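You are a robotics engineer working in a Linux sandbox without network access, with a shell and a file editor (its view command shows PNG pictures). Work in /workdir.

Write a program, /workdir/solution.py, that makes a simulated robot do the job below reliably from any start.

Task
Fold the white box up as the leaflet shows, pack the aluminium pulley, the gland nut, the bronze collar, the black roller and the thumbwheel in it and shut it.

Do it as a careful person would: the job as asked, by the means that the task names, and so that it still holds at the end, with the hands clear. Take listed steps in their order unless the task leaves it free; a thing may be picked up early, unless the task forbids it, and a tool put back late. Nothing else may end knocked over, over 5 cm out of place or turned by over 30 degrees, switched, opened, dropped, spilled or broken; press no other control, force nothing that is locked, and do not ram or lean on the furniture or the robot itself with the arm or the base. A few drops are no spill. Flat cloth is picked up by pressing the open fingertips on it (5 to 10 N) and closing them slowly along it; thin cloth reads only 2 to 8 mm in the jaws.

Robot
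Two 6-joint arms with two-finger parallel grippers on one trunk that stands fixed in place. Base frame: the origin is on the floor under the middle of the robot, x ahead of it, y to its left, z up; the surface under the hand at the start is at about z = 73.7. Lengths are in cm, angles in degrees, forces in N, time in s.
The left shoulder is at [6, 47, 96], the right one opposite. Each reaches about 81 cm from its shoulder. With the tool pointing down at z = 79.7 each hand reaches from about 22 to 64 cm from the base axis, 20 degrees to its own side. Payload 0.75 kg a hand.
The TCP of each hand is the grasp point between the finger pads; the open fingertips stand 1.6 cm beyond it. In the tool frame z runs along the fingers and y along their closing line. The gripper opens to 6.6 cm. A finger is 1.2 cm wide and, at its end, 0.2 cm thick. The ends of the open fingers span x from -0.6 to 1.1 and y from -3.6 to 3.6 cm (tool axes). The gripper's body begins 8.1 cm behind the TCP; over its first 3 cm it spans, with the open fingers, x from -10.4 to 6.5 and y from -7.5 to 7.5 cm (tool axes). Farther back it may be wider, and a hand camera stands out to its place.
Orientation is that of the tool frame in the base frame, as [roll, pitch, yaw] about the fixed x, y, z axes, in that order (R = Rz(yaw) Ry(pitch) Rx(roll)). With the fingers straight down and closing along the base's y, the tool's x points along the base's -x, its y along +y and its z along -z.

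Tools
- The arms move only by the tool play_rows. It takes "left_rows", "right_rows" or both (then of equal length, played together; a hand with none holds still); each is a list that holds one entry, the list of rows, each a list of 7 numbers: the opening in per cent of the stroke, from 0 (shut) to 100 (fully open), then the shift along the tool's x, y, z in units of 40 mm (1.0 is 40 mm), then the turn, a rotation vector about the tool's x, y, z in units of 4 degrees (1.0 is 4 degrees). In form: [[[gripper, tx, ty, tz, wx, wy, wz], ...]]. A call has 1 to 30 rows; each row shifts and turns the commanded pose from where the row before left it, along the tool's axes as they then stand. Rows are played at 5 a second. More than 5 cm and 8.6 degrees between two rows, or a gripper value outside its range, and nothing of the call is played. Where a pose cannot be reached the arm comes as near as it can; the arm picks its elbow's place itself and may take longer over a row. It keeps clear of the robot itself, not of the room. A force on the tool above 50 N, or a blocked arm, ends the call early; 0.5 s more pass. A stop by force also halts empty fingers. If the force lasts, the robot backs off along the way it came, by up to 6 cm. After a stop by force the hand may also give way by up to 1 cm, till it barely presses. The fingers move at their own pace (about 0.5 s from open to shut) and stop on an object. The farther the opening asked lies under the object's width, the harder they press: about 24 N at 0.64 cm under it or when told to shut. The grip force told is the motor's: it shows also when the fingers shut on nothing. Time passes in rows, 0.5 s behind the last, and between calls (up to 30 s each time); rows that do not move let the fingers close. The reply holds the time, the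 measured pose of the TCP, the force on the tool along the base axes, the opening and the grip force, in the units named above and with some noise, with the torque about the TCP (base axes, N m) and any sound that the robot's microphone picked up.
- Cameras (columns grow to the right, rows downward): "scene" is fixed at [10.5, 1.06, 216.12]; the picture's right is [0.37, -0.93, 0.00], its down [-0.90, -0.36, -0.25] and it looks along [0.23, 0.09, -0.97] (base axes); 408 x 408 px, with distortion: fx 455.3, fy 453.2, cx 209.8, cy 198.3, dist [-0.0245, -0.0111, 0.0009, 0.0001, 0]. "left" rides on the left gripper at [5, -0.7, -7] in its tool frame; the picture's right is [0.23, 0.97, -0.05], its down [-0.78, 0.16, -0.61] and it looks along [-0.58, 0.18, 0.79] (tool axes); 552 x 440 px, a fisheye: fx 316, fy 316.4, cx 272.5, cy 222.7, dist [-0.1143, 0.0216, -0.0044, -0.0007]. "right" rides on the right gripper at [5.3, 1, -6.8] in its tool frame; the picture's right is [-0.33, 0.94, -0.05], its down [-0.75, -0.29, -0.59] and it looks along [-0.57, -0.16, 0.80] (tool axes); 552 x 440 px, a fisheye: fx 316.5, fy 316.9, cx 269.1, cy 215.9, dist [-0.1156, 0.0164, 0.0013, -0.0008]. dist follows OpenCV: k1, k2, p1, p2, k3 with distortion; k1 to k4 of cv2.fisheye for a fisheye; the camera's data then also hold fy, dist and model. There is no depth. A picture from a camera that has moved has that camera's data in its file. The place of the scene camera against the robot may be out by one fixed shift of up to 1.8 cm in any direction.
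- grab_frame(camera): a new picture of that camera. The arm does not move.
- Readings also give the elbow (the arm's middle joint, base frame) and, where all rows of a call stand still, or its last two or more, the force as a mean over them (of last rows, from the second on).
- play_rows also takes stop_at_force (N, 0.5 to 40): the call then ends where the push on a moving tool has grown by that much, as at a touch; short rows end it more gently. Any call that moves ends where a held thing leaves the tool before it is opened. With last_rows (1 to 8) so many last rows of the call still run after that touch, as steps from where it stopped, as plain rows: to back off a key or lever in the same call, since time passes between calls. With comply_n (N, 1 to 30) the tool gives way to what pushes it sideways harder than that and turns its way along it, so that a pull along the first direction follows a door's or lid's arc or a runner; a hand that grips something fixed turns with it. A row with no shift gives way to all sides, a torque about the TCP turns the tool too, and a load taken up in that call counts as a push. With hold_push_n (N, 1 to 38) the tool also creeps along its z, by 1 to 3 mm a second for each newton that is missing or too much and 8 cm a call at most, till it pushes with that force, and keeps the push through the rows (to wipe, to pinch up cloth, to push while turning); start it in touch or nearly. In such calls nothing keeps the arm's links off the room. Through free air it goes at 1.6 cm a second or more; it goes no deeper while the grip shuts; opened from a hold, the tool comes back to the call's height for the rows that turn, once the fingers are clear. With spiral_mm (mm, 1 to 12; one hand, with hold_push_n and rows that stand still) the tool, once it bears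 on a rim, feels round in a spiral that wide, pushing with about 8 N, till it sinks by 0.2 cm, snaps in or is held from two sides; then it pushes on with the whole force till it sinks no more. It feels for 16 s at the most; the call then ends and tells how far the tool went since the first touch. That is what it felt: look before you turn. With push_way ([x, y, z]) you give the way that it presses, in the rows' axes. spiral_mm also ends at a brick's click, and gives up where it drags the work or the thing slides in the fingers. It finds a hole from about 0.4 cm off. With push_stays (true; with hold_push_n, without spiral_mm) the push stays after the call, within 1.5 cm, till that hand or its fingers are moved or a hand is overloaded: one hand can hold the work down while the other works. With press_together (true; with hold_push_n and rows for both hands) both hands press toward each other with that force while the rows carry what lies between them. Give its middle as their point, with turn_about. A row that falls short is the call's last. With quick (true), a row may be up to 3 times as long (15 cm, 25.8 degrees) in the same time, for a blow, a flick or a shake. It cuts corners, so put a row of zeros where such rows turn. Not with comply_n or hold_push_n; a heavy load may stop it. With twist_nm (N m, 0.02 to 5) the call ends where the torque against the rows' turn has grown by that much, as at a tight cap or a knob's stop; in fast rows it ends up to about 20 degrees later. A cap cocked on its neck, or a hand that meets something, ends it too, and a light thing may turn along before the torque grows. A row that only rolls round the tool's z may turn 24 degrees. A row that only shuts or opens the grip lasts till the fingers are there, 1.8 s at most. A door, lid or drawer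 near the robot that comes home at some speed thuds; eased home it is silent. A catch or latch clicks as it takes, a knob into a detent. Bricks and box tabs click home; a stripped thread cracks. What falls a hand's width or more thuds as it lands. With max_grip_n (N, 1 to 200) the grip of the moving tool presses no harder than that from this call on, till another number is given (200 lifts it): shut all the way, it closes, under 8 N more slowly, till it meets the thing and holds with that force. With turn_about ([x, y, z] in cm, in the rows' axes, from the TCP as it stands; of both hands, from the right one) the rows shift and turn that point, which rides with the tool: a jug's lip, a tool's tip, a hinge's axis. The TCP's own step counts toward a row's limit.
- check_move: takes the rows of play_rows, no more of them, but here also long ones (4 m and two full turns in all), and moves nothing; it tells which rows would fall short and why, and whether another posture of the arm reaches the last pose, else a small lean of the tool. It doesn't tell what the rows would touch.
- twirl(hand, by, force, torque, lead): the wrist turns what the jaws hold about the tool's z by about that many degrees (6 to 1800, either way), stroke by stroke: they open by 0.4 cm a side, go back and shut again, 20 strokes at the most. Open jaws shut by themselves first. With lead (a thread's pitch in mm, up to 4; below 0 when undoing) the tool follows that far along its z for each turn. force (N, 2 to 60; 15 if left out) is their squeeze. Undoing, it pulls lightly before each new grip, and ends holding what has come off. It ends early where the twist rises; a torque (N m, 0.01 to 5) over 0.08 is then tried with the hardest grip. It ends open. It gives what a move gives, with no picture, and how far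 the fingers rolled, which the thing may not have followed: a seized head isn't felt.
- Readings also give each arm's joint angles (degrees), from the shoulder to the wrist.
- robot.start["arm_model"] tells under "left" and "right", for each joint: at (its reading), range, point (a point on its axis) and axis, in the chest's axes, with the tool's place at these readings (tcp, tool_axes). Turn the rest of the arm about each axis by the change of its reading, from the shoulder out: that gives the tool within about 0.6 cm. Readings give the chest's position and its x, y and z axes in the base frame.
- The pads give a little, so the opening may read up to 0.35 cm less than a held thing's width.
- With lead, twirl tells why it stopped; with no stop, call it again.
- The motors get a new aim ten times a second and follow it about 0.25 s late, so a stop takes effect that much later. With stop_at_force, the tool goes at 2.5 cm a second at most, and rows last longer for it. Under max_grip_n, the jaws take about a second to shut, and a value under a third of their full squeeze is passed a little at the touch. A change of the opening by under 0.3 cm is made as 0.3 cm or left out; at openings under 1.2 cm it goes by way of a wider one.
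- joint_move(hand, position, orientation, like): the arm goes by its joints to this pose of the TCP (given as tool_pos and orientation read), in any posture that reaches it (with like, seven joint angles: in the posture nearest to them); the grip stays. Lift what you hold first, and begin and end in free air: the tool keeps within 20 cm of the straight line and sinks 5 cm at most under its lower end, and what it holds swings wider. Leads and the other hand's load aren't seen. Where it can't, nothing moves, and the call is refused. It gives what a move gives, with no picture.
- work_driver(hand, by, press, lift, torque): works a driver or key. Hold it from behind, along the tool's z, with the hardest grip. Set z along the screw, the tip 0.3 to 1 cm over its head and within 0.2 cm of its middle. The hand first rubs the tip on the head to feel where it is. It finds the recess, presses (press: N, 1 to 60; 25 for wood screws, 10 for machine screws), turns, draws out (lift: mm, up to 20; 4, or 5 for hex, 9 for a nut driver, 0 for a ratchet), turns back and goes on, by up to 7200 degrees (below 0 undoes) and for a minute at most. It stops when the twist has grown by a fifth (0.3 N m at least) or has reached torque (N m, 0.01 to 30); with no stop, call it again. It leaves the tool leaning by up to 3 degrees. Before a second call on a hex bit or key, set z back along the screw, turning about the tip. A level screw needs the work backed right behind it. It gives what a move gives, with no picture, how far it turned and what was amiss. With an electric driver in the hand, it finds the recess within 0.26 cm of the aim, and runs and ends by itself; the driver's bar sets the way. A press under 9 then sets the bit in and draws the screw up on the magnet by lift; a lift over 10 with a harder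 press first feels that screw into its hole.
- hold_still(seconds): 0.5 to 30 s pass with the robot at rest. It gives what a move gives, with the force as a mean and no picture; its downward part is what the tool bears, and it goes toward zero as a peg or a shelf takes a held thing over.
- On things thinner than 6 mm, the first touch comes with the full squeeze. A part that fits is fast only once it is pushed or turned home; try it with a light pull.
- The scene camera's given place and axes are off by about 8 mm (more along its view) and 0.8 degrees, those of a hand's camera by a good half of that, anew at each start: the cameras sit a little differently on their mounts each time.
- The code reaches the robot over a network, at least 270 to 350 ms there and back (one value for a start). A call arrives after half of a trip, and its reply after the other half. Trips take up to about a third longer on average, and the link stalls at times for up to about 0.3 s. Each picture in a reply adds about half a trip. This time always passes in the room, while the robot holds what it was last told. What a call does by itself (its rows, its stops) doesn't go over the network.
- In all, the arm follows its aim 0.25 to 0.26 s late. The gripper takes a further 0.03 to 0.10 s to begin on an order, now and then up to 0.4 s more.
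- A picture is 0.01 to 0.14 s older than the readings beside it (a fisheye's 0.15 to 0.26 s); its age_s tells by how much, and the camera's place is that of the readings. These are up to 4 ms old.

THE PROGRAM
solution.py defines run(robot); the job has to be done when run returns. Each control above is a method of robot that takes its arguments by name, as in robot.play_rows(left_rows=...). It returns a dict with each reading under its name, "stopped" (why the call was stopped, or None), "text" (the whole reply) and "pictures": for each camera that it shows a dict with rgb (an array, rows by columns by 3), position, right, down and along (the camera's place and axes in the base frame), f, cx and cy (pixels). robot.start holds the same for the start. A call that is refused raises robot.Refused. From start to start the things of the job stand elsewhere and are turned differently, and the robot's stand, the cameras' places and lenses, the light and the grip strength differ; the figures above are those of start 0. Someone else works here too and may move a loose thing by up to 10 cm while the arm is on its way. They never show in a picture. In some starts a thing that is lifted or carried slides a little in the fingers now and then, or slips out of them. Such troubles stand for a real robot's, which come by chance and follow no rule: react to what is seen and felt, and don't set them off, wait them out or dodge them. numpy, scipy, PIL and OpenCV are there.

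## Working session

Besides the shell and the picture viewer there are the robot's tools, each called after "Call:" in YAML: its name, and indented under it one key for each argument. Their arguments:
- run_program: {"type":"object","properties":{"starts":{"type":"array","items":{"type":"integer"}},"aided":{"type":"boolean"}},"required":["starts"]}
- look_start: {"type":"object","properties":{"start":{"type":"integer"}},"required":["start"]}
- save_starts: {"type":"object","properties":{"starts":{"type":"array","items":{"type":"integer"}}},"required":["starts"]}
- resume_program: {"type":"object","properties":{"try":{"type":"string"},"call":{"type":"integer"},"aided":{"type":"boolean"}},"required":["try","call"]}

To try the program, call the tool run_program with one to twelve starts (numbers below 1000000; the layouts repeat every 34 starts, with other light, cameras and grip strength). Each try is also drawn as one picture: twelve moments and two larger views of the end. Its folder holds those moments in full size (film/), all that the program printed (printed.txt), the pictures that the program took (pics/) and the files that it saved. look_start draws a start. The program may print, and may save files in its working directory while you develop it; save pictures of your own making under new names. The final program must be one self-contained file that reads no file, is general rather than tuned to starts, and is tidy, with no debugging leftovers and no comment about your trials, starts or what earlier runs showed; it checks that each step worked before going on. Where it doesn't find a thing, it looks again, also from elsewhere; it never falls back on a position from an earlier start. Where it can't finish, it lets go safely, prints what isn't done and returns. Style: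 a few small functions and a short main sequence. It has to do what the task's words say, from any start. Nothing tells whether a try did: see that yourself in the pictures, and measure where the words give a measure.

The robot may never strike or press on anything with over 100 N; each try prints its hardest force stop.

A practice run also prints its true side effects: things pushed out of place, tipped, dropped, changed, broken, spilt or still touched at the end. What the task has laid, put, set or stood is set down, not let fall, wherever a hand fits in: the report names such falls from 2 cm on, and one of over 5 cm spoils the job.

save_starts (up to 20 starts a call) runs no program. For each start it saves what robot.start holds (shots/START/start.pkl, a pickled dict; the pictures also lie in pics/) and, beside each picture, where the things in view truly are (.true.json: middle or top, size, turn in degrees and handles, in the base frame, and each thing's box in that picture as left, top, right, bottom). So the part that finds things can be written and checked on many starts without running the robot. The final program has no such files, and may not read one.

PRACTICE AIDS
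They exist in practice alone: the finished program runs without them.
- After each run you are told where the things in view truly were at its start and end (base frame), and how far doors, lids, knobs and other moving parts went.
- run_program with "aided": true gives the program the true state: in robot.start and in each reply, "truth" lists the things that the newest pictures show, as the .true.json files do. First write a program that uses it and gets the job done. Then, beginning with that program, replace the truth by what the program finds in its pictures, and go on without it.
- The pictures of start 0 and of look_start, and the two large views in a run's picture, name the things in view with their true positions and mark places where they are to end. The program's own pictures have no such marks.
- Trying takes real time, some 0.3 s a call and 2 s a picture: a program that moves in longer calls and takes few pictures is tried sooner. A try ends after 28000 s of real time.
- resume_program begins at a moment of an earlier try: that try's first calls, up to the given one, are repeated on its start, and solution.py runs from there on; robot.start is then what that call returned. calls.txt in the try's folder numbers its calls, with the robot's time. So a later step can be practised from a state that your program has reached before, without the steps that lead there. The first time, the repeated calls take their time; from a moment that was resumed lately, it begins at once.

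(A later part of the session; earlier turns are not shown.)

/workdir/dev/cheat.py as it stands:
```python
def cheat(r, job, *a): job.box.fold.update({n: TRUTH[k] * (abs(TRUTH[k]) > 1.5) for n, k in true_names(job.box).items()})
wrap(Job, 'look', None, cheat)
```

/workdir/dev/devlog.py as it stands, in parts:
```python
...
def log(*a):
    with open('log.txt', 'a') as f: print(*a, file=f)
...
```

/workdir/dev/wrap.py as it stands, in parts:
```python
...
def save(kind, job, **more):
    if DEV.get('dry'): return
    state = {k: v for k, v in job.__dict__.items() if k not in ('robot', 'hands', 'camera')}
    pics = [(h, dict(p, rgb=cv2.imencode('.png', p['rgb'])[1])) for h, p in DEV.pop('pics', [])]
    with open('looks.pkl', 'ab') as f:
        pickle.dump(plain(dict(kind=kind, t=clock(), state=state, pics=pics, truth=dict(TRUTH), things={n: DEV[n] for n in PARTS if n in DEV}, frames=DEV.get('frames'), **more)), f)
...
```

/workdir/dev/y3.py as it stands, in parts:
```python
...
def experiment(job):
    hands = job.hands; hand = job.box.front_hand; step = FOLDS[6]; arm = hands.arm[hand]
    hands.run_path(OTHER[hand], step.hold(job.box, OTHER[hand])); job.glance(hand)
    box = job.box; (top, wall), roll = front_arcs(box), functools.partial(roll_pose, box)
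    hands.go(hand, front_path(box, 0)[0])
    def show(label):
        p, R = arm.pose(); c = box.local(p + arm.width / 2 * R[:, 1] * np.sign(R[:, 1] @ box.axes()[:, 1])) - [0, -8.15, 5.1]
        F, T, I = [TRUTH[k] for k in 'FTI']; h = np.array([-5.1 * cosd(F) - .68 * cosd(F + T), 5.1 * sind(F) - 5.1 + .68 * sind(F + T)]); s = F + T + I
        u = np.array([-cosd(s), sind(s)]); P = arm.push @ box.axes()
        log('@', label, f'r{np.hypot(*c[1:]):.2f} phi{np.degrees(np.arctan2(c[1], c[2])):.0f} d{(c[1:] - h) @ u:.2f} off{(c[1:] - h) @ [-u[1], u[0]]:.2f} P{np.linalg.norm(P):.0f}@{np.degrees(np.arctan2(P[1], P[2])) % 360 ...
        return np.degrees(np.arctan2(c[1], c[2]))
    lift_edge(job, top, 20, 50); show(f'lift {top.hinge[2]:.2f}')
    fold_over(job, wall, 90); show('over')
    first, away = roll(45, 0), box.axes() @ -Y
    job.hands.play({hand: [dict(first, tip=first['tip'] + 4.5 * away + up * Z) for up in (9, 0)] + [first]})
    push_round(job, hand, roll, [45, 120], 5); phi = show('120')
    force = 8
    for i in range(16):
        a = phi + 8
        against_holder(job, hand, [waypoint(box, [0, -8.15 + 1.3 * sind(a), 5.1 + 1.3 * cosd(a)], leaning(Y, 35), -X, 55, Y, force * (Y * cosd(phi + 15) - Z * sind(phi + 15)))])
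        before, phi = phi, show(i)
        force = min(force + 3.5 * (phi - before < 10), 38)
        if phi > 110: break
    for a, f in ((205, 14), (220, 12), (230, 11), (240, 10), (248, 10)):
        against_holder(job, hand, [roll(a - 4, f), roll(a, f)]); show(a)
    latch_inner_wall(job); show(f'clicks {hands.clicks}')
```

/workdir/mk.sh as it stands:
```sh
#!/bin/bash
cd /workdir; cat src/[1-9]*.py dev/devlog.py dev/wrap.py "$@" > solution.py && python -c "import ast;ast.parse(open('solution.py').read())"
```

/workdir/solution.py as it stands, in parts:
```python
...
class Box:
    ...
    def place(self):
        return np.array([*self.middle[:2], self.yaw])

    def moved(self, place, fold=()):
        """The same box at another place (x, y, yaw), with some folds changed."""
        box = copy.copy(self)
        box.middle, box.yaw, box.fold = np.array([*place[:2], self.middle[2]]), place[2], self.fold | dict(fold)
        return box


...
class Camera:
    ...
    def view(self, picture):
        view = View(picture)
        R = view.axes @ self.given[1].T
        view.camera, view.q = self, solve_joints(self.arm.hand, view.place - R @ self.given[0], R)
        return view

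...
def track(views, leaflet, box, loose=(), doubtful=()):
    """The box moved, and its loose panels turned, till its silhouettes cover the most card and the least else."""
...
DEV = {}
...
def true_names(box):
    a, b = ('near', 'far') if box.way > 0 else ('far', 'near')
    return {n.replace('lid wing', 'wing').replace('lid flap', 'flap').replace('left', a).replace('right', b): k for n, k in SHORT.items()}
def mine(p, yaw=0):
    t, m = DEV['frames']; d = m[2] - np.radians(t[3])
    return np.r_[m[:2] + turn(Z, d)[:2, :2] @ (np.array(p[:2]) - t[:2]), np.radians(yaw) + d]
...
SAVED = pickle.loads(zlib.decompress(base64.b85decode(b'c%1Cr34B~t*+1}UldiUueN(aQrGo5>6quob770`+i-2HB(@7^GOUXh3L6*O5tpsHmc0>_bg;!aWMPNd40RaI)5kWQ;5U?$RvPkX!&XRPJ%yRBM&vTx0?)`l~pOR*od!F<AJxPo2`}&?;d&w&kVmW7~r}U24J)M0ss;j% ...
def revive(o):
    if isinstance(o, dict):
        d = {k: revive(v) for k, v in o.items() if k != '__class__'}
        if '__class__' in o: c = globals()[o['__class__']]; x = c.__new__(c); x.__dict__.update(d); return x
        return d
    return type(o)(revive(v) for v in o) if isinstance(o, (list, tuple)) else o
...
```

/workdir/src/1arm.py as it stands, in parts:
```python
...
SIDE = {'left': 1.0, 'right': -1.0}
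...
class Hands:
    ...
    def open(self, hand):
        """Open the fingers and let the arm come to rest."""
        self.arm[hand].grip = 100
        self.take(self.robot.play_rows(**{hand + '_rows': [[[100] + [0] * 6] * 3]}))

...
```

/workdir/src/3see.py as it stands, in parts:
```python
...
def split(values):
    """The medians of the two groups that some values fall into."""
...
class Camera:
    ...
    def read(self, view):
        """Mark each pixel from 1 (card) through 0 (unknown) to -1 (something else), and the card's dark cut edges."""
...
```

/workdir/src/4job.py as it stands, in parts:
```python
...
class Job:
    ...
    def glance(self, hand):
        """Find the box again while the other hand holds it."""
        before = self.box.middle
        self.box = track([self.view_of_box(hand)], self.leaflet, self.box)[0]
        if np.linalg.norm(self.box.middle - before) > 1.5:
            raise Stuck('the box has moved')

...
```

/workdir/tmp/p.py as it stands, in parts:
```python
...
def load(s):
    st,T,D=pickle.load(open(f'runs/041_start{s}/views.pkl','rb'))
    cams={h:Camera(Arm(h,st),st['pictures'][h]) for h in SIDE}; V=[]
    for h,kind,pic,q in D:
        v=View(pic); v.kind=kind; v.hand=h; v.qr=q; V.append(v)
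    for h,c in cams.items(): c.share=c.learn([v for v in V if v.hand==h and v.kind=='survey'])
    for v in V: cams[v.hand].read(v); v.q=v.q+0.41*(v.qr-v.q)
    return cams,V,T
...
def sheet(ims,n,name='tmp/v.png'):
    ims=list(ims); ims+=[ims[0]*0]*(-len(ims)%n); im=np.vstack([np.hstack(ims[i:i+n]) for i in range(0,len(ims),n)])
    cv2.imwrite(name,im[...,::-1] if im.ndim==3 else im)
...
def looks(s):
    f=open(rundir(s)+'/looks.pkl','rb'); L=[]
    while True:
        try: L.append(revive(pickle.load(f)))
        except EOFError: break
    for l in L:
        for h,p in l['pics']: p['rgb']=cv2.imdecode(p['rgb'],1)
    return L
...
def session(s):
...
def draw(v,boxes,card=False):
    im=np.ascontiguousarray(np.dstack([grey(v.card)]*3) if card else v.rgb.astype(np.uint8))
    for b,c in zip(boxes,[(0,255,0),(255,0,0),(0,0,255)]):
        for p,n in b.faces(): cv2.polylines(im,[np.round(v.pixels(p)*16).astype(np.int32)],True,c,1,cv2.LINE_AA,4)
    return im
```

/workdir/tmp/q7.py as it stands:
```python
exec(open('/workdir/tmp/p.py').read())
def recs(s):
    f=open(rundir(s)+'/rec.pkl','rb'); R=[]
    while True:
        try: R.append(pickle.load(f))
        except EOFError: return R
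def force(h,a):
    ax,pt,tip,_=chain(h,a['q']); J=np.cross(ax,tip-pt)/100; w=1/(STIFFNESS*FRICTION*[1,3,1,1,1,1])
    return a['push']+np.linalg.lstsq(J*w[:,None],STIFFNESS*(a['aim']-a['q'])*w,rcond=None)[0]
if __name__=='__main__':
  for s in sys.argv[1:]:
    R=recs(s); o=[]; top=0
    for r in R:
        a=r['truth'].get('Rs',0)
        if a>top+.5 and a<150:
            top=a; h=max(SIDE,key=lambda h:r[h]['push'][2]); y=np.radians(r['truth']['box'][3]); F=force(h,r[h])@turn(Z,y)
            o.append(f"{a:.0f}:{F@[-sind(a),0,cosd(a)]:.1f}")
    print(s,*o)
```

```bash
cd /workdir && head -5 runs/048_start5/log.txt | cut -c1-250; cat tmp/p.py; cat tmp/q2.py tmp/q3.py; head -c 600 runs/044_start5/log.txt
```

```text
## 0 survey z 73.84651605551709
602 l[0.0 4.8 10.8] e[0.03 0.22 0.46] F[-6 7 2] w6.6 r[-10.8 -40.8 30.3] e[-0.02 -0.01 -0.02] F[4 3 3] w6.6 Fl=0 Lid=0 Lw=0 I=0 T=0 Lfe=86 Rw=0 F=0 box=(36.1,-2.6,73.8,3.5,0) Lbe=85 Rbe=85 B=0 Rs=88 Ls=86 Rfe=85 
605 l[-0.1 4.7 0.5] e[-0.12 0.04 0.05] F[-3 5 28] w3.3 box=(36.2,-2.7,73.8,3.5,0) 
## CRASH Traceback (most recent call last):
  File "solution.py", line 1525, in run
import pickle,sys,time,glob,os
os.chdir('/workdir')
for f in sorted(glob.glob('src/[1-9]*.py'))+['dev/devlog.py']: exec(compile(open(f).read(),f,'exec'))
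def log(*a): print(*a)
STARTS=[1,7,9,10,13,14,17,23,29,30,31,33]
def load(s):
    st,T,D=pickle.load(open(f'runs/041_start{s}/views.pkl','rb'))
    cams={h:Camera(Arm(h,st),st['pictures'][h]) for h in SIDE}; V=[]
    for h,kind,pic,q in D:
        v=View(pic); v.kind=kind; v.hand=h; v.qr=q; V.append(v)
    for h,c in cams.items(): c.share=c.learn([v for v in V if v.hand==h and v.kind=='survey'])
    for v in V: cams[v.hand].read(v); v.q=v.q+0.41*(v.qr-v.q)
    return cams,V,T
def grey(a,lo=-1,hi=1): return np.clip((a-lo)/(hi-lo)*255,0,255).astype(np.uint8)
def sheet(ims,n,name='tmp/v.png'):
    ims=list(ims); ims+=[ims[0]*0]*(-len(ims)%n); im=np.vstack([np.hstack(ims[i:i+n]) for i in range(0,len(ims),n)])
    cv2.imwrite(name,im[...,::-1] if im.ndim==3 else im)
def loadcal(s):
    cams,V,T=load(s); box,C=pickle.load(open(f'tmp/cal{s}.pkl','rb'))
    for c,e in zip(cams.values(),C.reshape(2,-1)): c.arm.adjust(e)
    for v in V: v.camera.locate(v)
    return cams,V,T,box
def truepos(T,box,n):
    b=T['white box']; return box.middle+turn(Z,box.yaw-np.radians(b['yaw']))@(np.array(T[n]['centre'])-b['centre'])

def fake(s):
    name=f'tmp/lay{s}.pkl'
    if not os.path.exists(name):
        cams,V,T,box=loadcal(s); S=[v for v in V if v.kind=='survey']; g=box.middle[2]-.15
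        pickle.dump(dict(box=box,leaflet=Leaflet(S,box),table=find_table(S,box),ground=g,parts=find_parts(S,[48,0,g],(30,62),.2)),open(name,'wb'))
    job=Job.__new__(Job); job.__dict__.update(pickle.load(open(name,'rb')))
    class R: start=pickle.load(open(f'shots/{s}/start.pkl','rb'))
    job.hands=Hands(R); job.camera={h:Camera(a,R.start['pictures'][h]) for h,a in job.hands.arm.items()}
    return job
LIM=[a+b for a in('w:','h:') for b in 'reach q1 q2 q3 q4 q5 q6 leaf stand'.split()]+['boxleaf','boxstand','tab','tab']

def rundir(s): return sorted(glob.glob(f'runs/*_start{s}'))[-1] if str(s).isdigit() else glob.glob('runs/%s_start%s'%tuple(s.split(':')))[0]
def revive(o):
    if isinstance(o,dict):
        d={k:revive(v) for k,v in o.items() if k!='__class__'}
        if '__class__' in o: c=globals()[o['__class__']]; x=c.__new__(c); x.__dict__.update(d); return x
        return d
    if isinstance(o,(list,tuple)): return type(o)(revive(v) for v in o)
    return o
def looks(s):
    f=open(rundir(s)+'/looks.pkl','rb'); L=[]
    while True:
        try: L.append(revive(pickle.load(f)))
        except EOFError: break
    for l in L:
        for h,p in l['pics']: p['rgb']=cv2.imdecode(p['rgb'],1)
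    return L
def true_names(box):
    a, b = ('near', 'far') if box.way > 0 else ('far', 'near')
    return {n.replace('lid wing', 'wing').replace('lid flap', 'flap').replace('left', a).replace('right', b): k for n, k in SHORT.items()}
def resurvey(l):
    pics=list(l['pics']); job=Job.__new__(Job); job.camera=l['camera']
    class H: arm={h:c.arm for h,c in job.camera.items()}; park=staticmethod(lambda *a:0)
    job.hands=H
    for a in H.arm.values(): a.adjust(np.zeros(11))
    P={h:[p for g,p in pics if g==h][1:] for h in SIDE}
    job.snap=lambda h,to: job.camera[h].view(P[h].pop(0)); job.close_poses=lambda h:[0]*len(P[h])
    job.survey(); return job
def session(s):
    L=looks(s); name=rundir(s)+'/job.pkl'
    if os.path.exists(name): job=pickle.load(open(name,'rb'))
    else: job=Job.__new__(Job); job.__dict__.update(L[0]['state']); job.camera=L[0]['camera']
    t0,b0=L[0]['truth'].get('box'),job.box
    for l in L[1:]:
        l['views']=[job.camera[h].read(job.camera[h].view(p)) for h,p in l['pics'][-{'look':2}.get(l['kind'],1):]]
        if t0:
            t=l['truth']['box']; d=b0.yaw-np.radians(t0[3]); p=b0.middle+turn(Z,d)@(np.array(t[:3])-t0[:3])
            l['true']=b0.moved([*p[:2],b0.yaw+np.radians((t[3]-t0[3]+180)%360-180)],{n:l['truth'][k] for n,k in true_names(b0).items()})
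    return job,L[1:]
def draw(v,boxes,card=False):
    im=np.ascontiguousarray(np.dstack([grey(v.card)]*3) if card else v.rgb.astype(np.uint8))
    for b,c in zip(boxes,[(0,255,0),(255,0,0),(0,0,255)]):
        for p,n in b.faces(): cv2.polylines(im,[np.round(v.pixels(p)*16).astype(np.int32)],True,c,1,cv2.LINE_AA,4)
    return im
exec(open('/workdir/tmp/p.py').read())
job,L=session(sys.argv[1]); ims=[]
for l in L:
    if l['t'] in sys.argv[2:]:
        for v in l['views']: ims+=[draw(v,[]),draw(v,[l.get('true',l['state']['box'])],True)]
sheet(ims,4)
exec(open('/workdir/tmp/p.py').read())
for s in sys.argv[1:]:
    job,L=session(s); prev=job.box; E={'look':[],'glance':[]}
    class H: park=staticmethod(lambda *a:0)
    job.hands=H
    for l in L:
        if l['kind']=='part': continue
        V=list(l['views']); job.view_of_box=lambda h:V.pop(0); job.box=prev.moved(l['before'].place()); t=time.time()
        try: job.look(*l['args']) if l['kind']=='look' else job.glance(0)
        except Stuck as e: print(e)
        prev=T=l['true']; e=(job.box.place()-T.place())*[1,1,57.3]; E[l['kind']].append(e)
        bad=[f'{k}={job.box.fold[n]:.0f}/{T.fold[n]:.0f}' for n,k in true_names(T).items() if abs(job.box.fold[n]-T.fold[n])>6]
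        if bad or np.any(np.abs(e)>[.35,.35,.9]): print(s,l['t'],l['kind'],vec(e,1),*bad,f'{time.time()-t:.1f}s')
    for k,e in E.items(): print(s,k,'mean',vec(np.mean(e,0)),'sd',vec(np.std(e,0)))
## 111 survey box[44.8 9.9 41.5] err[0.0 0.0 0.0]  (44.8, 9.7, 73.8, 41.1, 0) z 73.85 rms 0.36 leaf [69 16 74] cpu5.9 roller[54 31]e[0.1 -0.1] nut[61 39]e[0.1 -0.2] pulley[44 -32]e[-0.3 -0.0] thumbwheel[62 -18]e[-0.3 -0.1] collar[35 -21]e[-0.1 0.0]
### 111 STEP far side
## 118 part collar[35 -21]e[-0.1 0.0] cpu0.1 
## 118 move bronze collar right [35 -21 74] [34 -38 74] tilt 18
## 137 slide [33.6 1.3 -2.4] room 2.2
   grip room [ 4.94 25.66  3.94 11.11 38.    3.05 15.9  17.08 -2.82]
151 l[-16.7 17.7 1.0] e[-0.02 -0.08 -0.04] F[3 -3 -6] w6.6 r[-30.5 2.2 1.0] e[0.84 -0.02 -0.09] F[6 2 -6] w6.6 R
```

```bash
cd /workdir && ls runs/048_start5/pics; ls runs/044_start5/pics | sed -n 105,116p; python - <<'E'
import glob,cv2,numpy as np
a=sorted(glob.glob('runs/048_start5/pics/*right.png'))[-1]
exec(open('tmp/p.py').read())
job,L=session('044:5'); l=[l for l in L if l['t']=='607'][0]
sheet([cv2.imread(a)[...,::-1],draw(l['views'][0],[l['true']])],2); print(open(a[:-3]+'json').read()[:500]); print({k:v for k,v in l['pics'][-1][1].items() if k!='rgb'})
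E
```

```text
336_left.json
336_left.png
337_right.json
337_right.png
338_scene.json
338_scene.png
339_scene.json
339_scene.png
344_right.json
344_right.png
310_right.json
310_right.png
316_right.json
316_right.png
328_left.json
328_left.png
332_right.json
332_right.png
339_right.json
339_right.png
371_left.json
371_left.png
{"position": [20.55, -4.71, 115.68], "right": [0.2253, 0.9594, 0.1699], "down": [0.7561, -0.2822, 0.5904], "along": [0.6144, -0.0045, -0.789], "f": 329.6, "cx": 276.9, "cy": 220.5, "fy": 330.0, "dist": [-0.1025, 0.0092, -0.0043, 0.0], "model": "fisheye", "age_s": 0.185}
{'position': array([ 20.47,  -4.73, 115.71]), 'right': array([0.23, 0.96, 0.17]), 'down': array([ 0.76, -0.28,  0.59]), 'along': array([ 0.61, -0.01, -0.79]), 'f': 329.6, 'cx': 276.9, 'cy': 220.5, 'fy': 330.0, 'dist': array([-0.1 ,  0.01, -0.  ,  0.  ]), 'model': 'fisheye', 'age_s': 0.175}
```

View /workdir/tmp/v.png

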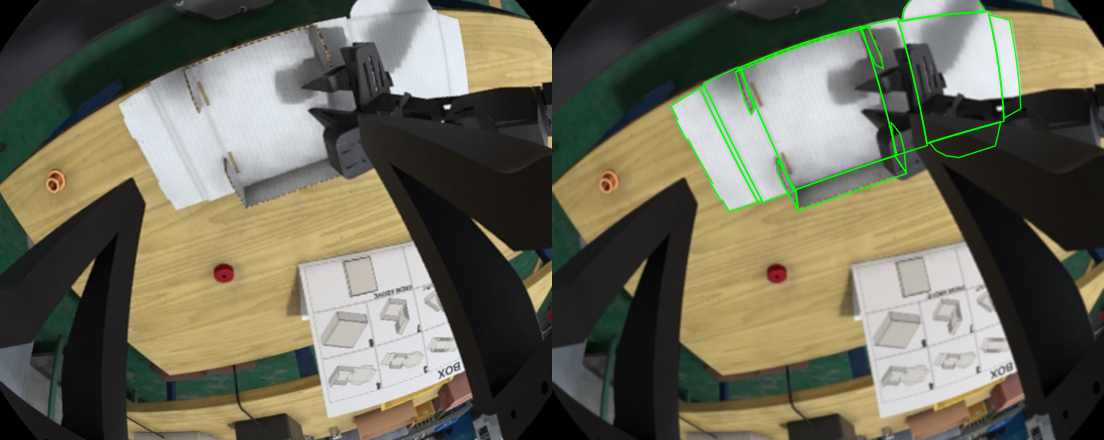

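```bash
cd /workdir && python - <<'E'
import glob,cv2,json,numpy as np
exec(open('tmp/p.py').read())
job,L=session('044:5'); l=[l for l in L if l['t']=='607'][0]
p=json.load(open('runs/048_start5/pics/344_right.json')); p['rgb']=cv2.imread('runs/048_start5/pics/344_right.png')[...,::-1]
c=job.camera['right']; v=c.read(c.view(p))
for V in (v,l['views'][0]):
  for b in (l['before'],l['true']):
    r=track([V],job.leaflet,b); print(b.place(),r[0].place(),r[1])
print(l['before'].fold)
print(looks('044:5')[0]['frames'])
E
sed -n 788,797p solution.py
```

```text
[36.16 -2.5   0.06] [36.16 -2.5   0.06] 37278.48046875
[36.34 -2.67  0.07] [36.09 -2.55  0.07] 37274.1328125
[36.16 -2.5   0.06] [36.1  -2.56  0.06] 37093.80078125
[36.34 -2.67  0.07] [36.09 -2.55  0.07] 37086.578125
{'floor': 0.0, 'front wall': 0.0, 'wall top': -0.0, 'inner wall': 0.0, 'back wall': -0.0, 'lid': 0.0, 'flap': 0.0, 'near side': 86.1, 'near front ear': 85.5, 'near back ear': 85.2, 'near wing': 0.0, 'far side': 88.2, 'far front ear': 85.0, 'far back ear': 84.7, 'far wing': 0.0}
((44.8, 9.7, 73.8, 41.1, 0), array([44.84,  9.89,  0.72]))
        guesses = [self.box.moved(self.box.place(), hoped)] + [self.box] * bool(hoped)
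        self.box = max((track(views, self.leaflet, guess, loose, hoped) for guess in guesses), key=lambda fit: fit[1])[0]

    def glance(self, hand):
        """Find the box again while the other hand holds it."""
        before = self.box.middle
        self.box = track([self.view_of_box(hand)], self.leaflet, self.box)[0]
        if np.linalg.norm(self.box.middle - before) > 1.5:
            raise Stuck('the box has moved')
```

```bash
cd /workdir && python - <<'E'
import json
exec(open('solution.py').read())
l=revive(SAVED['5']); c=l['camera']['right']; c.clear=c.clear.astype(np.float32)
p=json.load(open('runs/048_start5/pics/344_right.json')); p['rgb']=cv2.imread('runs/048_start5/pics/344_right.png')[...,::-1]
v=c.read(c.view(p)); DEV['frames']=l['frames']
r=pickle.load(open('runs/048_start5/rec.pkl','rb')); T=r['truth']; print(T)
b=l['state']['box']; b=b.moved(mine(T['box'],T['box'][3]),{n: T.get(k, 0) * (abs(T.get(k, 0)) > 1.5) for n, k in true_names(b).items()})
print(b.place(),track([v],l['state']['leaflet'],b)[0].place())
print(r['left']['goal'][0], open('runs/048_start5/calls.txt').read()[-400:])
E
```

```text
{'Fl': 0.0, 'Lid': 0.3, 'Lw': 0.1, 'I': 0.1, 'T': -0.1, 'Lfe': 85.5, 'Rw': 0.1, 'F': 0.1, 'box': (36.1, -2.6, 73.8, 3.5, 0), 'Lbe': 85.2, 'Rbe': 84.7, 'B': -0.4, 'Rs': 88.2, 'Ls': 86.1, 'Rfe': 85.0}
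[36.24 -2.47  0.07] [36.11 -2.47  0.07]
[35.92  2.12 84.14]  s play_rows
280 584.9 s joint_move
281 587.8 s play_rows
282 588.1 s grab_frame
283 590.5 s joint_move
284 592.7 s joint_move
285 594.5 s play_rows
286 594.8 s grab_frame
287 597.2 s joint_move
288 597.6 s grab_frame
289 598.1 s grab_frame
290 598.7 s grab_frame
291 599.2 s grab_frame
292 601.6 s joint_move
293 605.2 s play_rows
294 607.4 s joint_move
295 608.9 s play_rows
296 609.2 s grab_frame
```

```bash
cd /workdir && python - <<'E'
s=open('dev/y3.py').read()
s=s.replace("; job.glance(hand)\n","""
    b0 = job.box
    try: job.glance(hand)
    except Stuck: log('@ jump', b0.middle, job.box.middle); save('glance', job, before=b0, camera=job.camera); job.box = b0
""")
open('dev/y3.py','w').write(s)
E
python mkx.py dev/y3.py 5 14 3 12
```

```text
(no output)
```

Call:
resume_program:
  try: "044_start5"
  call: 287
  aided: true

```text
start 5: the program ran to its end; ended at 687 s after 50 calls; force stops 0; side effects: sample box is still touched; picture: runs/049_start5/film.png
truly, at the start (base frame, cm): white box middle [44.8, 9.7, 73.8], turned 41.0 degrees; aluminium pulley middle [44.2, -32.3, 74.6], turned -116.0 degrees; white box inside top [44.7, 9.8, 74.0], turned 41.0 degrees; gland nut middle [61.1, 39.1, 74.6], turned 17.0 degrees; bronze collar middle [34.8, -21.5, 74.7], turned -132.0 degrees; black roller middle [53.9, 30.7, 74.6], turned -44.0 degrees; thumbwheel middle [62.3, -18.6, 74.5], turned 67.0 degrees; white box right back ear middle [47.3, 26.1, 73.8], turned to 0.0 degrees (shut 90.0, open 0.0); white box right lid wing middle [39.6, 33.4, 73.8], turned to 0.0 degrees (shut 90.0, open 0.0); white box back wall middle [37.7, 17.8, 73.8], turned to -0.0 degrees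 (shut 90.0, open 0.0); white box lid middle [31.0, 25.4, 73.8], turned to -0.0 degrees (shut 90.0, open 0.0); white box right side middle [54.4, 18.1, 73.8], turned to 0.0 degrees (shut 90.0, open 0.0); white box lid flap middle [24.6, 32.8, 73.8], turned to 0.0 degrees (shut 90.0, open 0.0); white box left front ear middle [42.4, -6.7, 73.8], turned to -0.0 degrees (shut 90.0, open 0.0); white box left side middle [35.3, 1.3, 73.8], turned to 0.0 degrees (shut 90.0, open 0.0); white box left back ear middle [28.2, 9.3, 73.8], turned to 0.0 degrees (shut 90.0, open 0.0)
truly, at the end (base frame, cm): white box middle [36.3, -2.9, 73.8], turned 3.0 degrees; aluminium pulley middle [44.2, -32.3, 74.6], turned -116.0 degrees; white box inside top [36.3, -2.8, 74.0], turned 3.0 degrees; gland nut middle [61.1, 39.1, 74.6], turned 17.0 degrees; bronze collar middle [33.8, -38.3, 74.7], turned -169.0 degrees; black roller middle [54.0, 45.7, 74.6], turned -27.0 degrees; thumbwheel middle [62.3, -18.6, 74.5], turned 67.0 degrees; white box back wall middle [35.7, 7.8, 73.8], turned to 0.0 degrees (shut 90.0, open 0.0); white box wall top middle [36.7, -10.8, 79.0], turned to 81.2 degrees (shut 90.0, open 0.0); white box left back ear middle [28.5, 4.7, 76.4], turned to 85.2 degrees (shut 90.0, open 0.0); white box right back ear middle [43.1, 5.5, 76.3], turned to 84.7 degrees (shut 90.0, open 0.0); white box inner wall middle [36.7, -10.4, 76.5], turned to 97.9 degrees (shut 90.0, open 0.0); white box front wall middle [36.7, -11.1, 76.4], turned to 89.5 degrees (shut 90.0, open 0.0); white box right front ear middle [43.8, -10.4, 76.3], turned to 89.6 degrees (shut 90.0, open 0.0); white box left front ear middle [29.4, -11.2, 76.4], turned to 89.6 degrees (shut 90.0, open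 0.0); white box left side middle [26.1, -3.5, 76.4], turned to 88.9 degrees (shut 90.0, open 0.0)
truly, parts that move: white box right back ear turns from 90 (shut) to 0 (open) degrees: 0 at the start, 0 to 84.7 on the way, 84.7 at the end; white box right lid wing turns from 90 (shut) to 0 (open) degrees: 0 at the start, 0 to 0.1 on the way, 0.1 at the end; white box back wall turns from 90 (shut) to 0 (open) degrees: -0 at the start, -0.4 to -0 on the way, 0 at the end; white box lid turns from 90 (shut) to 0 (open) degrees: -0 at the start, -0 to 0.3 on the way, -0 at the end; white box right side turns from 90 (shut) to 0 (open) degrees: 0 at the start, 0 to 88.2 on the way, 87.4 at the end; white box lid flap turns from 90 (shut) to 0 (open) degrees: 0 at the start, 0 to 0 on the way, 0 at the end; white box left front ear turns from 90 (shut) to 0 (open) degrees: -0 at the start, -0 to 107.4 on the way, 89.6 at the end; white box left side turns from 90 (shut) to 0 (open) degrees: 0 at the start, 0 to 90.1 on the way, 88.9 at the end
```

```bash
cd /workdir; d=$(ls -d runs/* | tail -1); echo $d; grep '@\|CRASH\|Stuck' $d/log.txt | cut -c1-150; tail -9 $d/log.txt | cut -c1-200
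```

```text
runs/049_start5
@ jump [36.24 -2.47 73.85] [34.49 -2.47 73.85]
@ lift -0.18 r5.19 phi-90 d1.12 off-4.96 P0@0 F [2 4] w6.6 -0/0/19
@ over r11.06 phi-19 d10.11 off-6.58 P0@0 F [1 -6] w6.6 38/3/21
@ 120 r1.32 phi6 d0.59 off0.23 P5@110 F [-8 3] w3.5 90/3/22
@ 0 r1.29 phi21 d0.59 off0.13 P8@111 F [-11 4] w3.5 91/10/29
@ 1 r1.29 phi33 d0.59 off0.07 P8@126 F [-13 10] w3.5 91/14/35
@ 2 r1.34 phi38 d0.62 off0.05 P8@138 F [-14 11] w3.5 92/16/37
@ 3 r1.34 phi48 d0.62 off-0.01 P12@143 F [-14 11] w3.5 92/23/38
@ 4 r1.42 phi65 d0.69 off-0.05 P15@153 F [-11 11] w3.6 92/38/38
@ 5 r1.45 phi80 d0.73 off-0.07 P15@170 F [-7 13] w3.7 92/55/38
@ 6 r1.45 phi82 d0.72 off-0.10 P15@185 F [-5 20] w3.7 92/57/36
@ 7 r1.46 phi82 d0.74 off-0.09 P18@187 F [-6 20] w3.8 92/58/35
@ 8 r1.47 phi83 d0.76 off-0.09 P22@187 F [-6 21] w3.9 91/58/35
@ 9 r1.45 phi84 d0.74 off-0.11 P26@188 F [-5 24] w3.9 91/60/35
@ 10 r1.44 phi85 d0.74 off-0.11 P29@189 F [-3 27] w3.9 91/61/34
@ 11 r1.44 phi85 d0.75 off-0.10 P32@190 F [-3 28] w4.0 91/62/34
@ 12 r1.44 phi86 d0.76 off-0.10 P36@190 F [-1 30] w4.0 91/63/34
@ 13 r1.45 phi87 d0.75 off-0.10 P38@191 F [0 30] w4.0 91/64/34
@ 14 r1.32 phi104 d0.82 off-0.11 P38@192 F [4 27] w4.0 89/80/36
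@ 15 r1.12 phi109 d0.82 off-0.11 P38@209 F [6 31] w4.1 87/83/37
@ 205 r0.81 phi102 d0.78 off-0.07 P14@195 F [-2 4] w3.7 83/82/32
@ 220 r2.16 phi124 d1.63 off-0.03 P12@199 F [-3 9] w3.7 89/97/37
@ 230 r2.83 phi132 d2.36 off-0.02 P11@202 F [-4 8] w3.7 89/98/44
@ 240 r4.03 phi147 d3.66 off0.01 P10@212 F [-4 6] w3.7 89/98/58
@ 248 r4.81 phi152 d4.50 off-0.00 P10@220 F [-2 8] w3.7 89/97/62
@ clicks 2 r4.10 phi13 d-3.88 off0.36 P0@0 F [0 -6] w6.6 90/81/98
@ 15 r1.12 phi109 d0.82 off-0.11 P38@209 F [6 31] w4.1 87/83/37
@ 205 r0.81 phi102 d0.78 off-0.07 P14@195 F [-2 4] w3.7 83/82/32
@ 220 r2.16 phi124 d1.63 off-0.03 P12@199 F [-3 9] w3.7 89/97/37
@ 230 r2.83 phi132 d2.36 off-0.02 P11@202 F [-4 8] w3.7 89/98/44
@ 240 r4.03 phi147 d3.66 off0.01 P10@212 F [-4 6] w3.7 89/98/58
@ 248 r4.81 phi152 d4.50 off-0.00 P10@220 F [-2 8] w3.7 89/97/62
685 r[0.1 -8.2 5.4] e[0.18 -0.71 -3.65] F[-3 -9 -0] w6.6 I=98 T=81 Lfe=90 F=90 box=(36.3,-2.9,73.8,3.1,0) Rs=87 Ls=89 Rfe=90  heard: click, click heard=click, click
@ clicks 2 r4.10 phi13 d-3.88 off0.36 P0@0 F [0 -6] w6.6 90/81/98
### 687 END
```

```bash
cd /workdir
python - <<'E'
exec(open('tmp/p.py').read())
l=looks('049:5')[0]; c=l['camera']['right']; p=l['pics'][-1][1]; v=c.read(c.view(p)); b=l['before']
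r=track([v],l['state']['leaflet'],b); print(b.place(),r[0].place(),r[1],b.fold)
q=cv2.imread(sorted(glob.glob('runs/049_start5/pics/*right.png'))[-1])[...,::-1]; print(np.abs(q.astype(int)-p['rgb']).mean())
sheet([draw(v,[]),draw(v,[b,r[0]],True)],2)
E
tail -16 runs/049_start5/log.txt | cut -c1-200; python - <<'E'
exec(open('/workdir/tmp/q7.py').read().split("if __name")[0])
for r in recs('049:5')[-9:]: print(r['t'],r['right']['w'],r['right']['push'].round(),[r['truth'][k] for k in 'FTI'])
E
```

```text
[36.24 -2.47  0.07] [34.49 -2.47  0.01] 34855.515625 {'floor': 0.0, 'front wall': 0.0, 'wall top': -0.0, 'inner wall': 0.0, 'back wall': 0, 'lid': 0.0, 'flap': 0.0, 'near side': 0, 'near front ear': 85.5, 'near back ear': 0, 'near wing': 0.0, 'far side': 0, 'far front ear': 0, 'far back ear': 0, 'far wing': 0.0}
0.0
@ 8 r1.47 phi83 d0.76 off-0.09 P22@187 F [-6 21] w3.9 91/58/35
@ 9 r1.45 phi84 d0.74 off-0.11 P26@188 F [-5 24] w3.9 91/60/35
@ 10 r1.44 phi85 d0.74 off-0.11 P29@189 F [-3 27] w3.9 91/61/34
@ 11 r1.44 phi85 d0.75 off-0.10 P32@190 F [-3 28] w4.0 91/62/34
@ 12 r1.44 phi86 d0.76 off-0.10 P36@190 F [-1 30] w4.0 91/63/34
@ 13 r1.45 phi87 d0.75 off-0.10 P38@191 F [0 30] w4.0 91/64/34
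@ 14 r1.32 phi104 d0.82 off-0.11 P38@192 F [4 27] w4.0 89/80/36
@ 15 r1.12 phi109 d0.82 off-0.11 P38@209 F [6 31] w4.1 87/83/37
@ 205 r0.81 phi102 d0.78 off-0.07 P14@195 F [-2 4] w3.7 83/82/32
@ 220 r2.16 phi124 d1.63 off-0.03 P12@199 F [-3 9] w3.7 89/97/37
@ 230 r2.83 phi132 d2.36 off-0.02 P11@202 F [-4 8] w3.7 89/98/44
@ 240 r4.03 phi147 d3.66 off0.01 P10@212 F [-4 6] w3.7 89/98/58
@ 248 r4.81 phi152 d4.50 off-0.00 P10@220 F [-2 8] w3.7 89/97/62
685 r[0.1 -8.2 5.4] e[0.18 -0.71 -3.65] F[-3 -9 -0] w6.6 I=98 T=81 Lfe=90 F=90 box=(36.3,-2.9,73.8,3.1,0) Rs=87 Ls=89 Rfe=90  heard: click, click heard=click, click
@ clicks 2 r4.10 phi13 d-3.88 off0.36 P0@0 F [0 -6] w6.6 90/81/98
### 687 END
664.1 3.7 [  0.  -4. -10.] [89.1, 97.5, 43.7]
665.3 3.67 [ 0. -5. -8.] [89.1, 97.7, 57.5]
666.6 3.7 [ 0. -6. -8.] [88.8, 97.3, 61.9]
668.9 0.82 [ 1. -8.  2.] [90.0, 69.8, 110.3]
671.2 0.82 [  1. -16.   3.] [90.0, 69.8, 110.3]
673.7 0.85 [  1. -18. -18.] [89.9, 71.9, 108.3]
678.0 6.6 [0. 0. 0.] [89.6, 76.2, 102.8]
684.9 6.6 [0. 0. 0.] [89.5, 81.2, 97.9]
687.0 6.6 [0. 0. 0.] [89.5, 81.2, 97.9]
```

View /workdir/tmp/v.png

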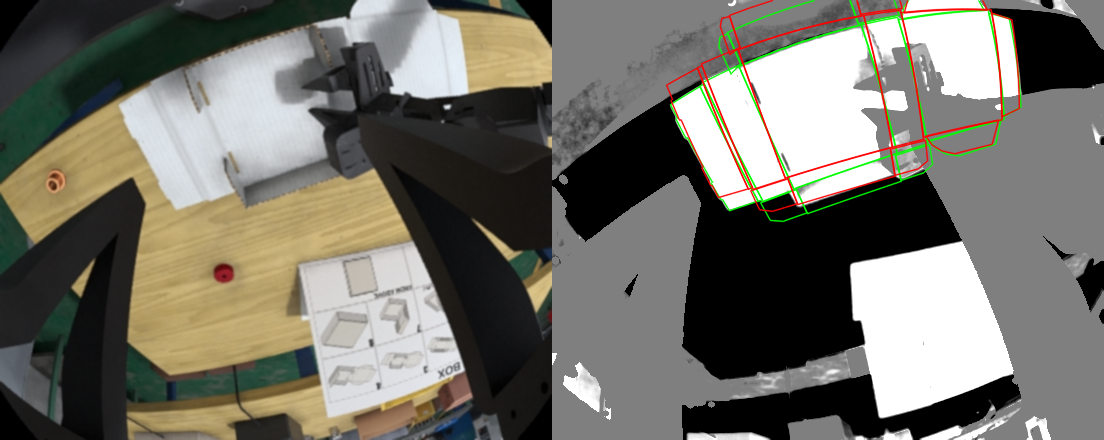

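```bash
cd /workdir && cat > tmp/r5.py <<'E'
exec(open('/workdir/tmp/q7.py').read().split("if __name__")[0])
import glob
for d in sorted(glob.glob(f'runs/{sys.argv[1]}_start*')):
    L=[l.split() for l in open(d+'/log.txt') if l.startswith('##')]; A=recs(d[5:8]+':'+d.split('start')[1]); o=[]
    for j,w in enumerate(L):
        if w[2]=='STEP': name=' '.join(w[3:])
        if w[2]=='glance' and 'side' in name:
            R=[r for r in A if float(w[1])<r['t']<float(L[j+1][1])]; h=max(SIDE,key=lambda h:R[1][h]['push'][2])
            k=max(('Ls','Rs'),key=lambda k:np.ptp([r['truth'][k] for r in R])); n=[i for i,r in enumerate(R) if np.any(r[h]['push'])][-1]
            o.append(f"{name[0]} P{np.linalg.norm(R[n][h]['push']):.0f} top{max(r['truth'][k] for r in R):.0f} rest{R[-1]['truth'][k]:.0f} ears{R[-1]['truth'][k[0]+'fe']:.0f},{R[-1]['truth'][k[0]+'be']:.0f} |")
    print(d[14:],*o)
E
python tmp/r5.py 044 | grep -v '^8 '
```

```text
0 f P24 top160 rest90 ears-37,-37 | n P21 top160 rest92 ears-41,-41 |
1 f P24 top160 rest91 ears-37,-37 | n P1 top8 rest8 ears0,0 | n P19 top158 rest87 ears-34,-34 |
12 f P21 top161 rest90 ears-39,-39 | n P16 top160 rest87 ears-37,-37 |
14 f P19 top160 rest88 ears-37,-37 | n P16 top160 rest87 ears-36,-36 |
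16 f P19 top161 rest89 ears-38,-38 |
27 f P20 top161 rest90 ears-39,-39 | n P13 top160 rest86 ears-37,-37 |
3 f P24 top161 rest93 ears-42,-42 | n P24 top160 rest93 ears-41,-41 |
30 f P17 top161 rest88 ears-38,-38 |
33 f P23 top160 rest90 ears-38,-38 | n P13 top160 rest86 ears-36,-36 |
4 f P0 top19 rest19 ears0,1 | f P23 top159 rest90 ears-36,-36 | n P16 top160 rest86 ears-36,-36 |
5 f P21 top160 rest90 ears-38,-38 | n P13 top159 rest85 ears-34,-34 |
```

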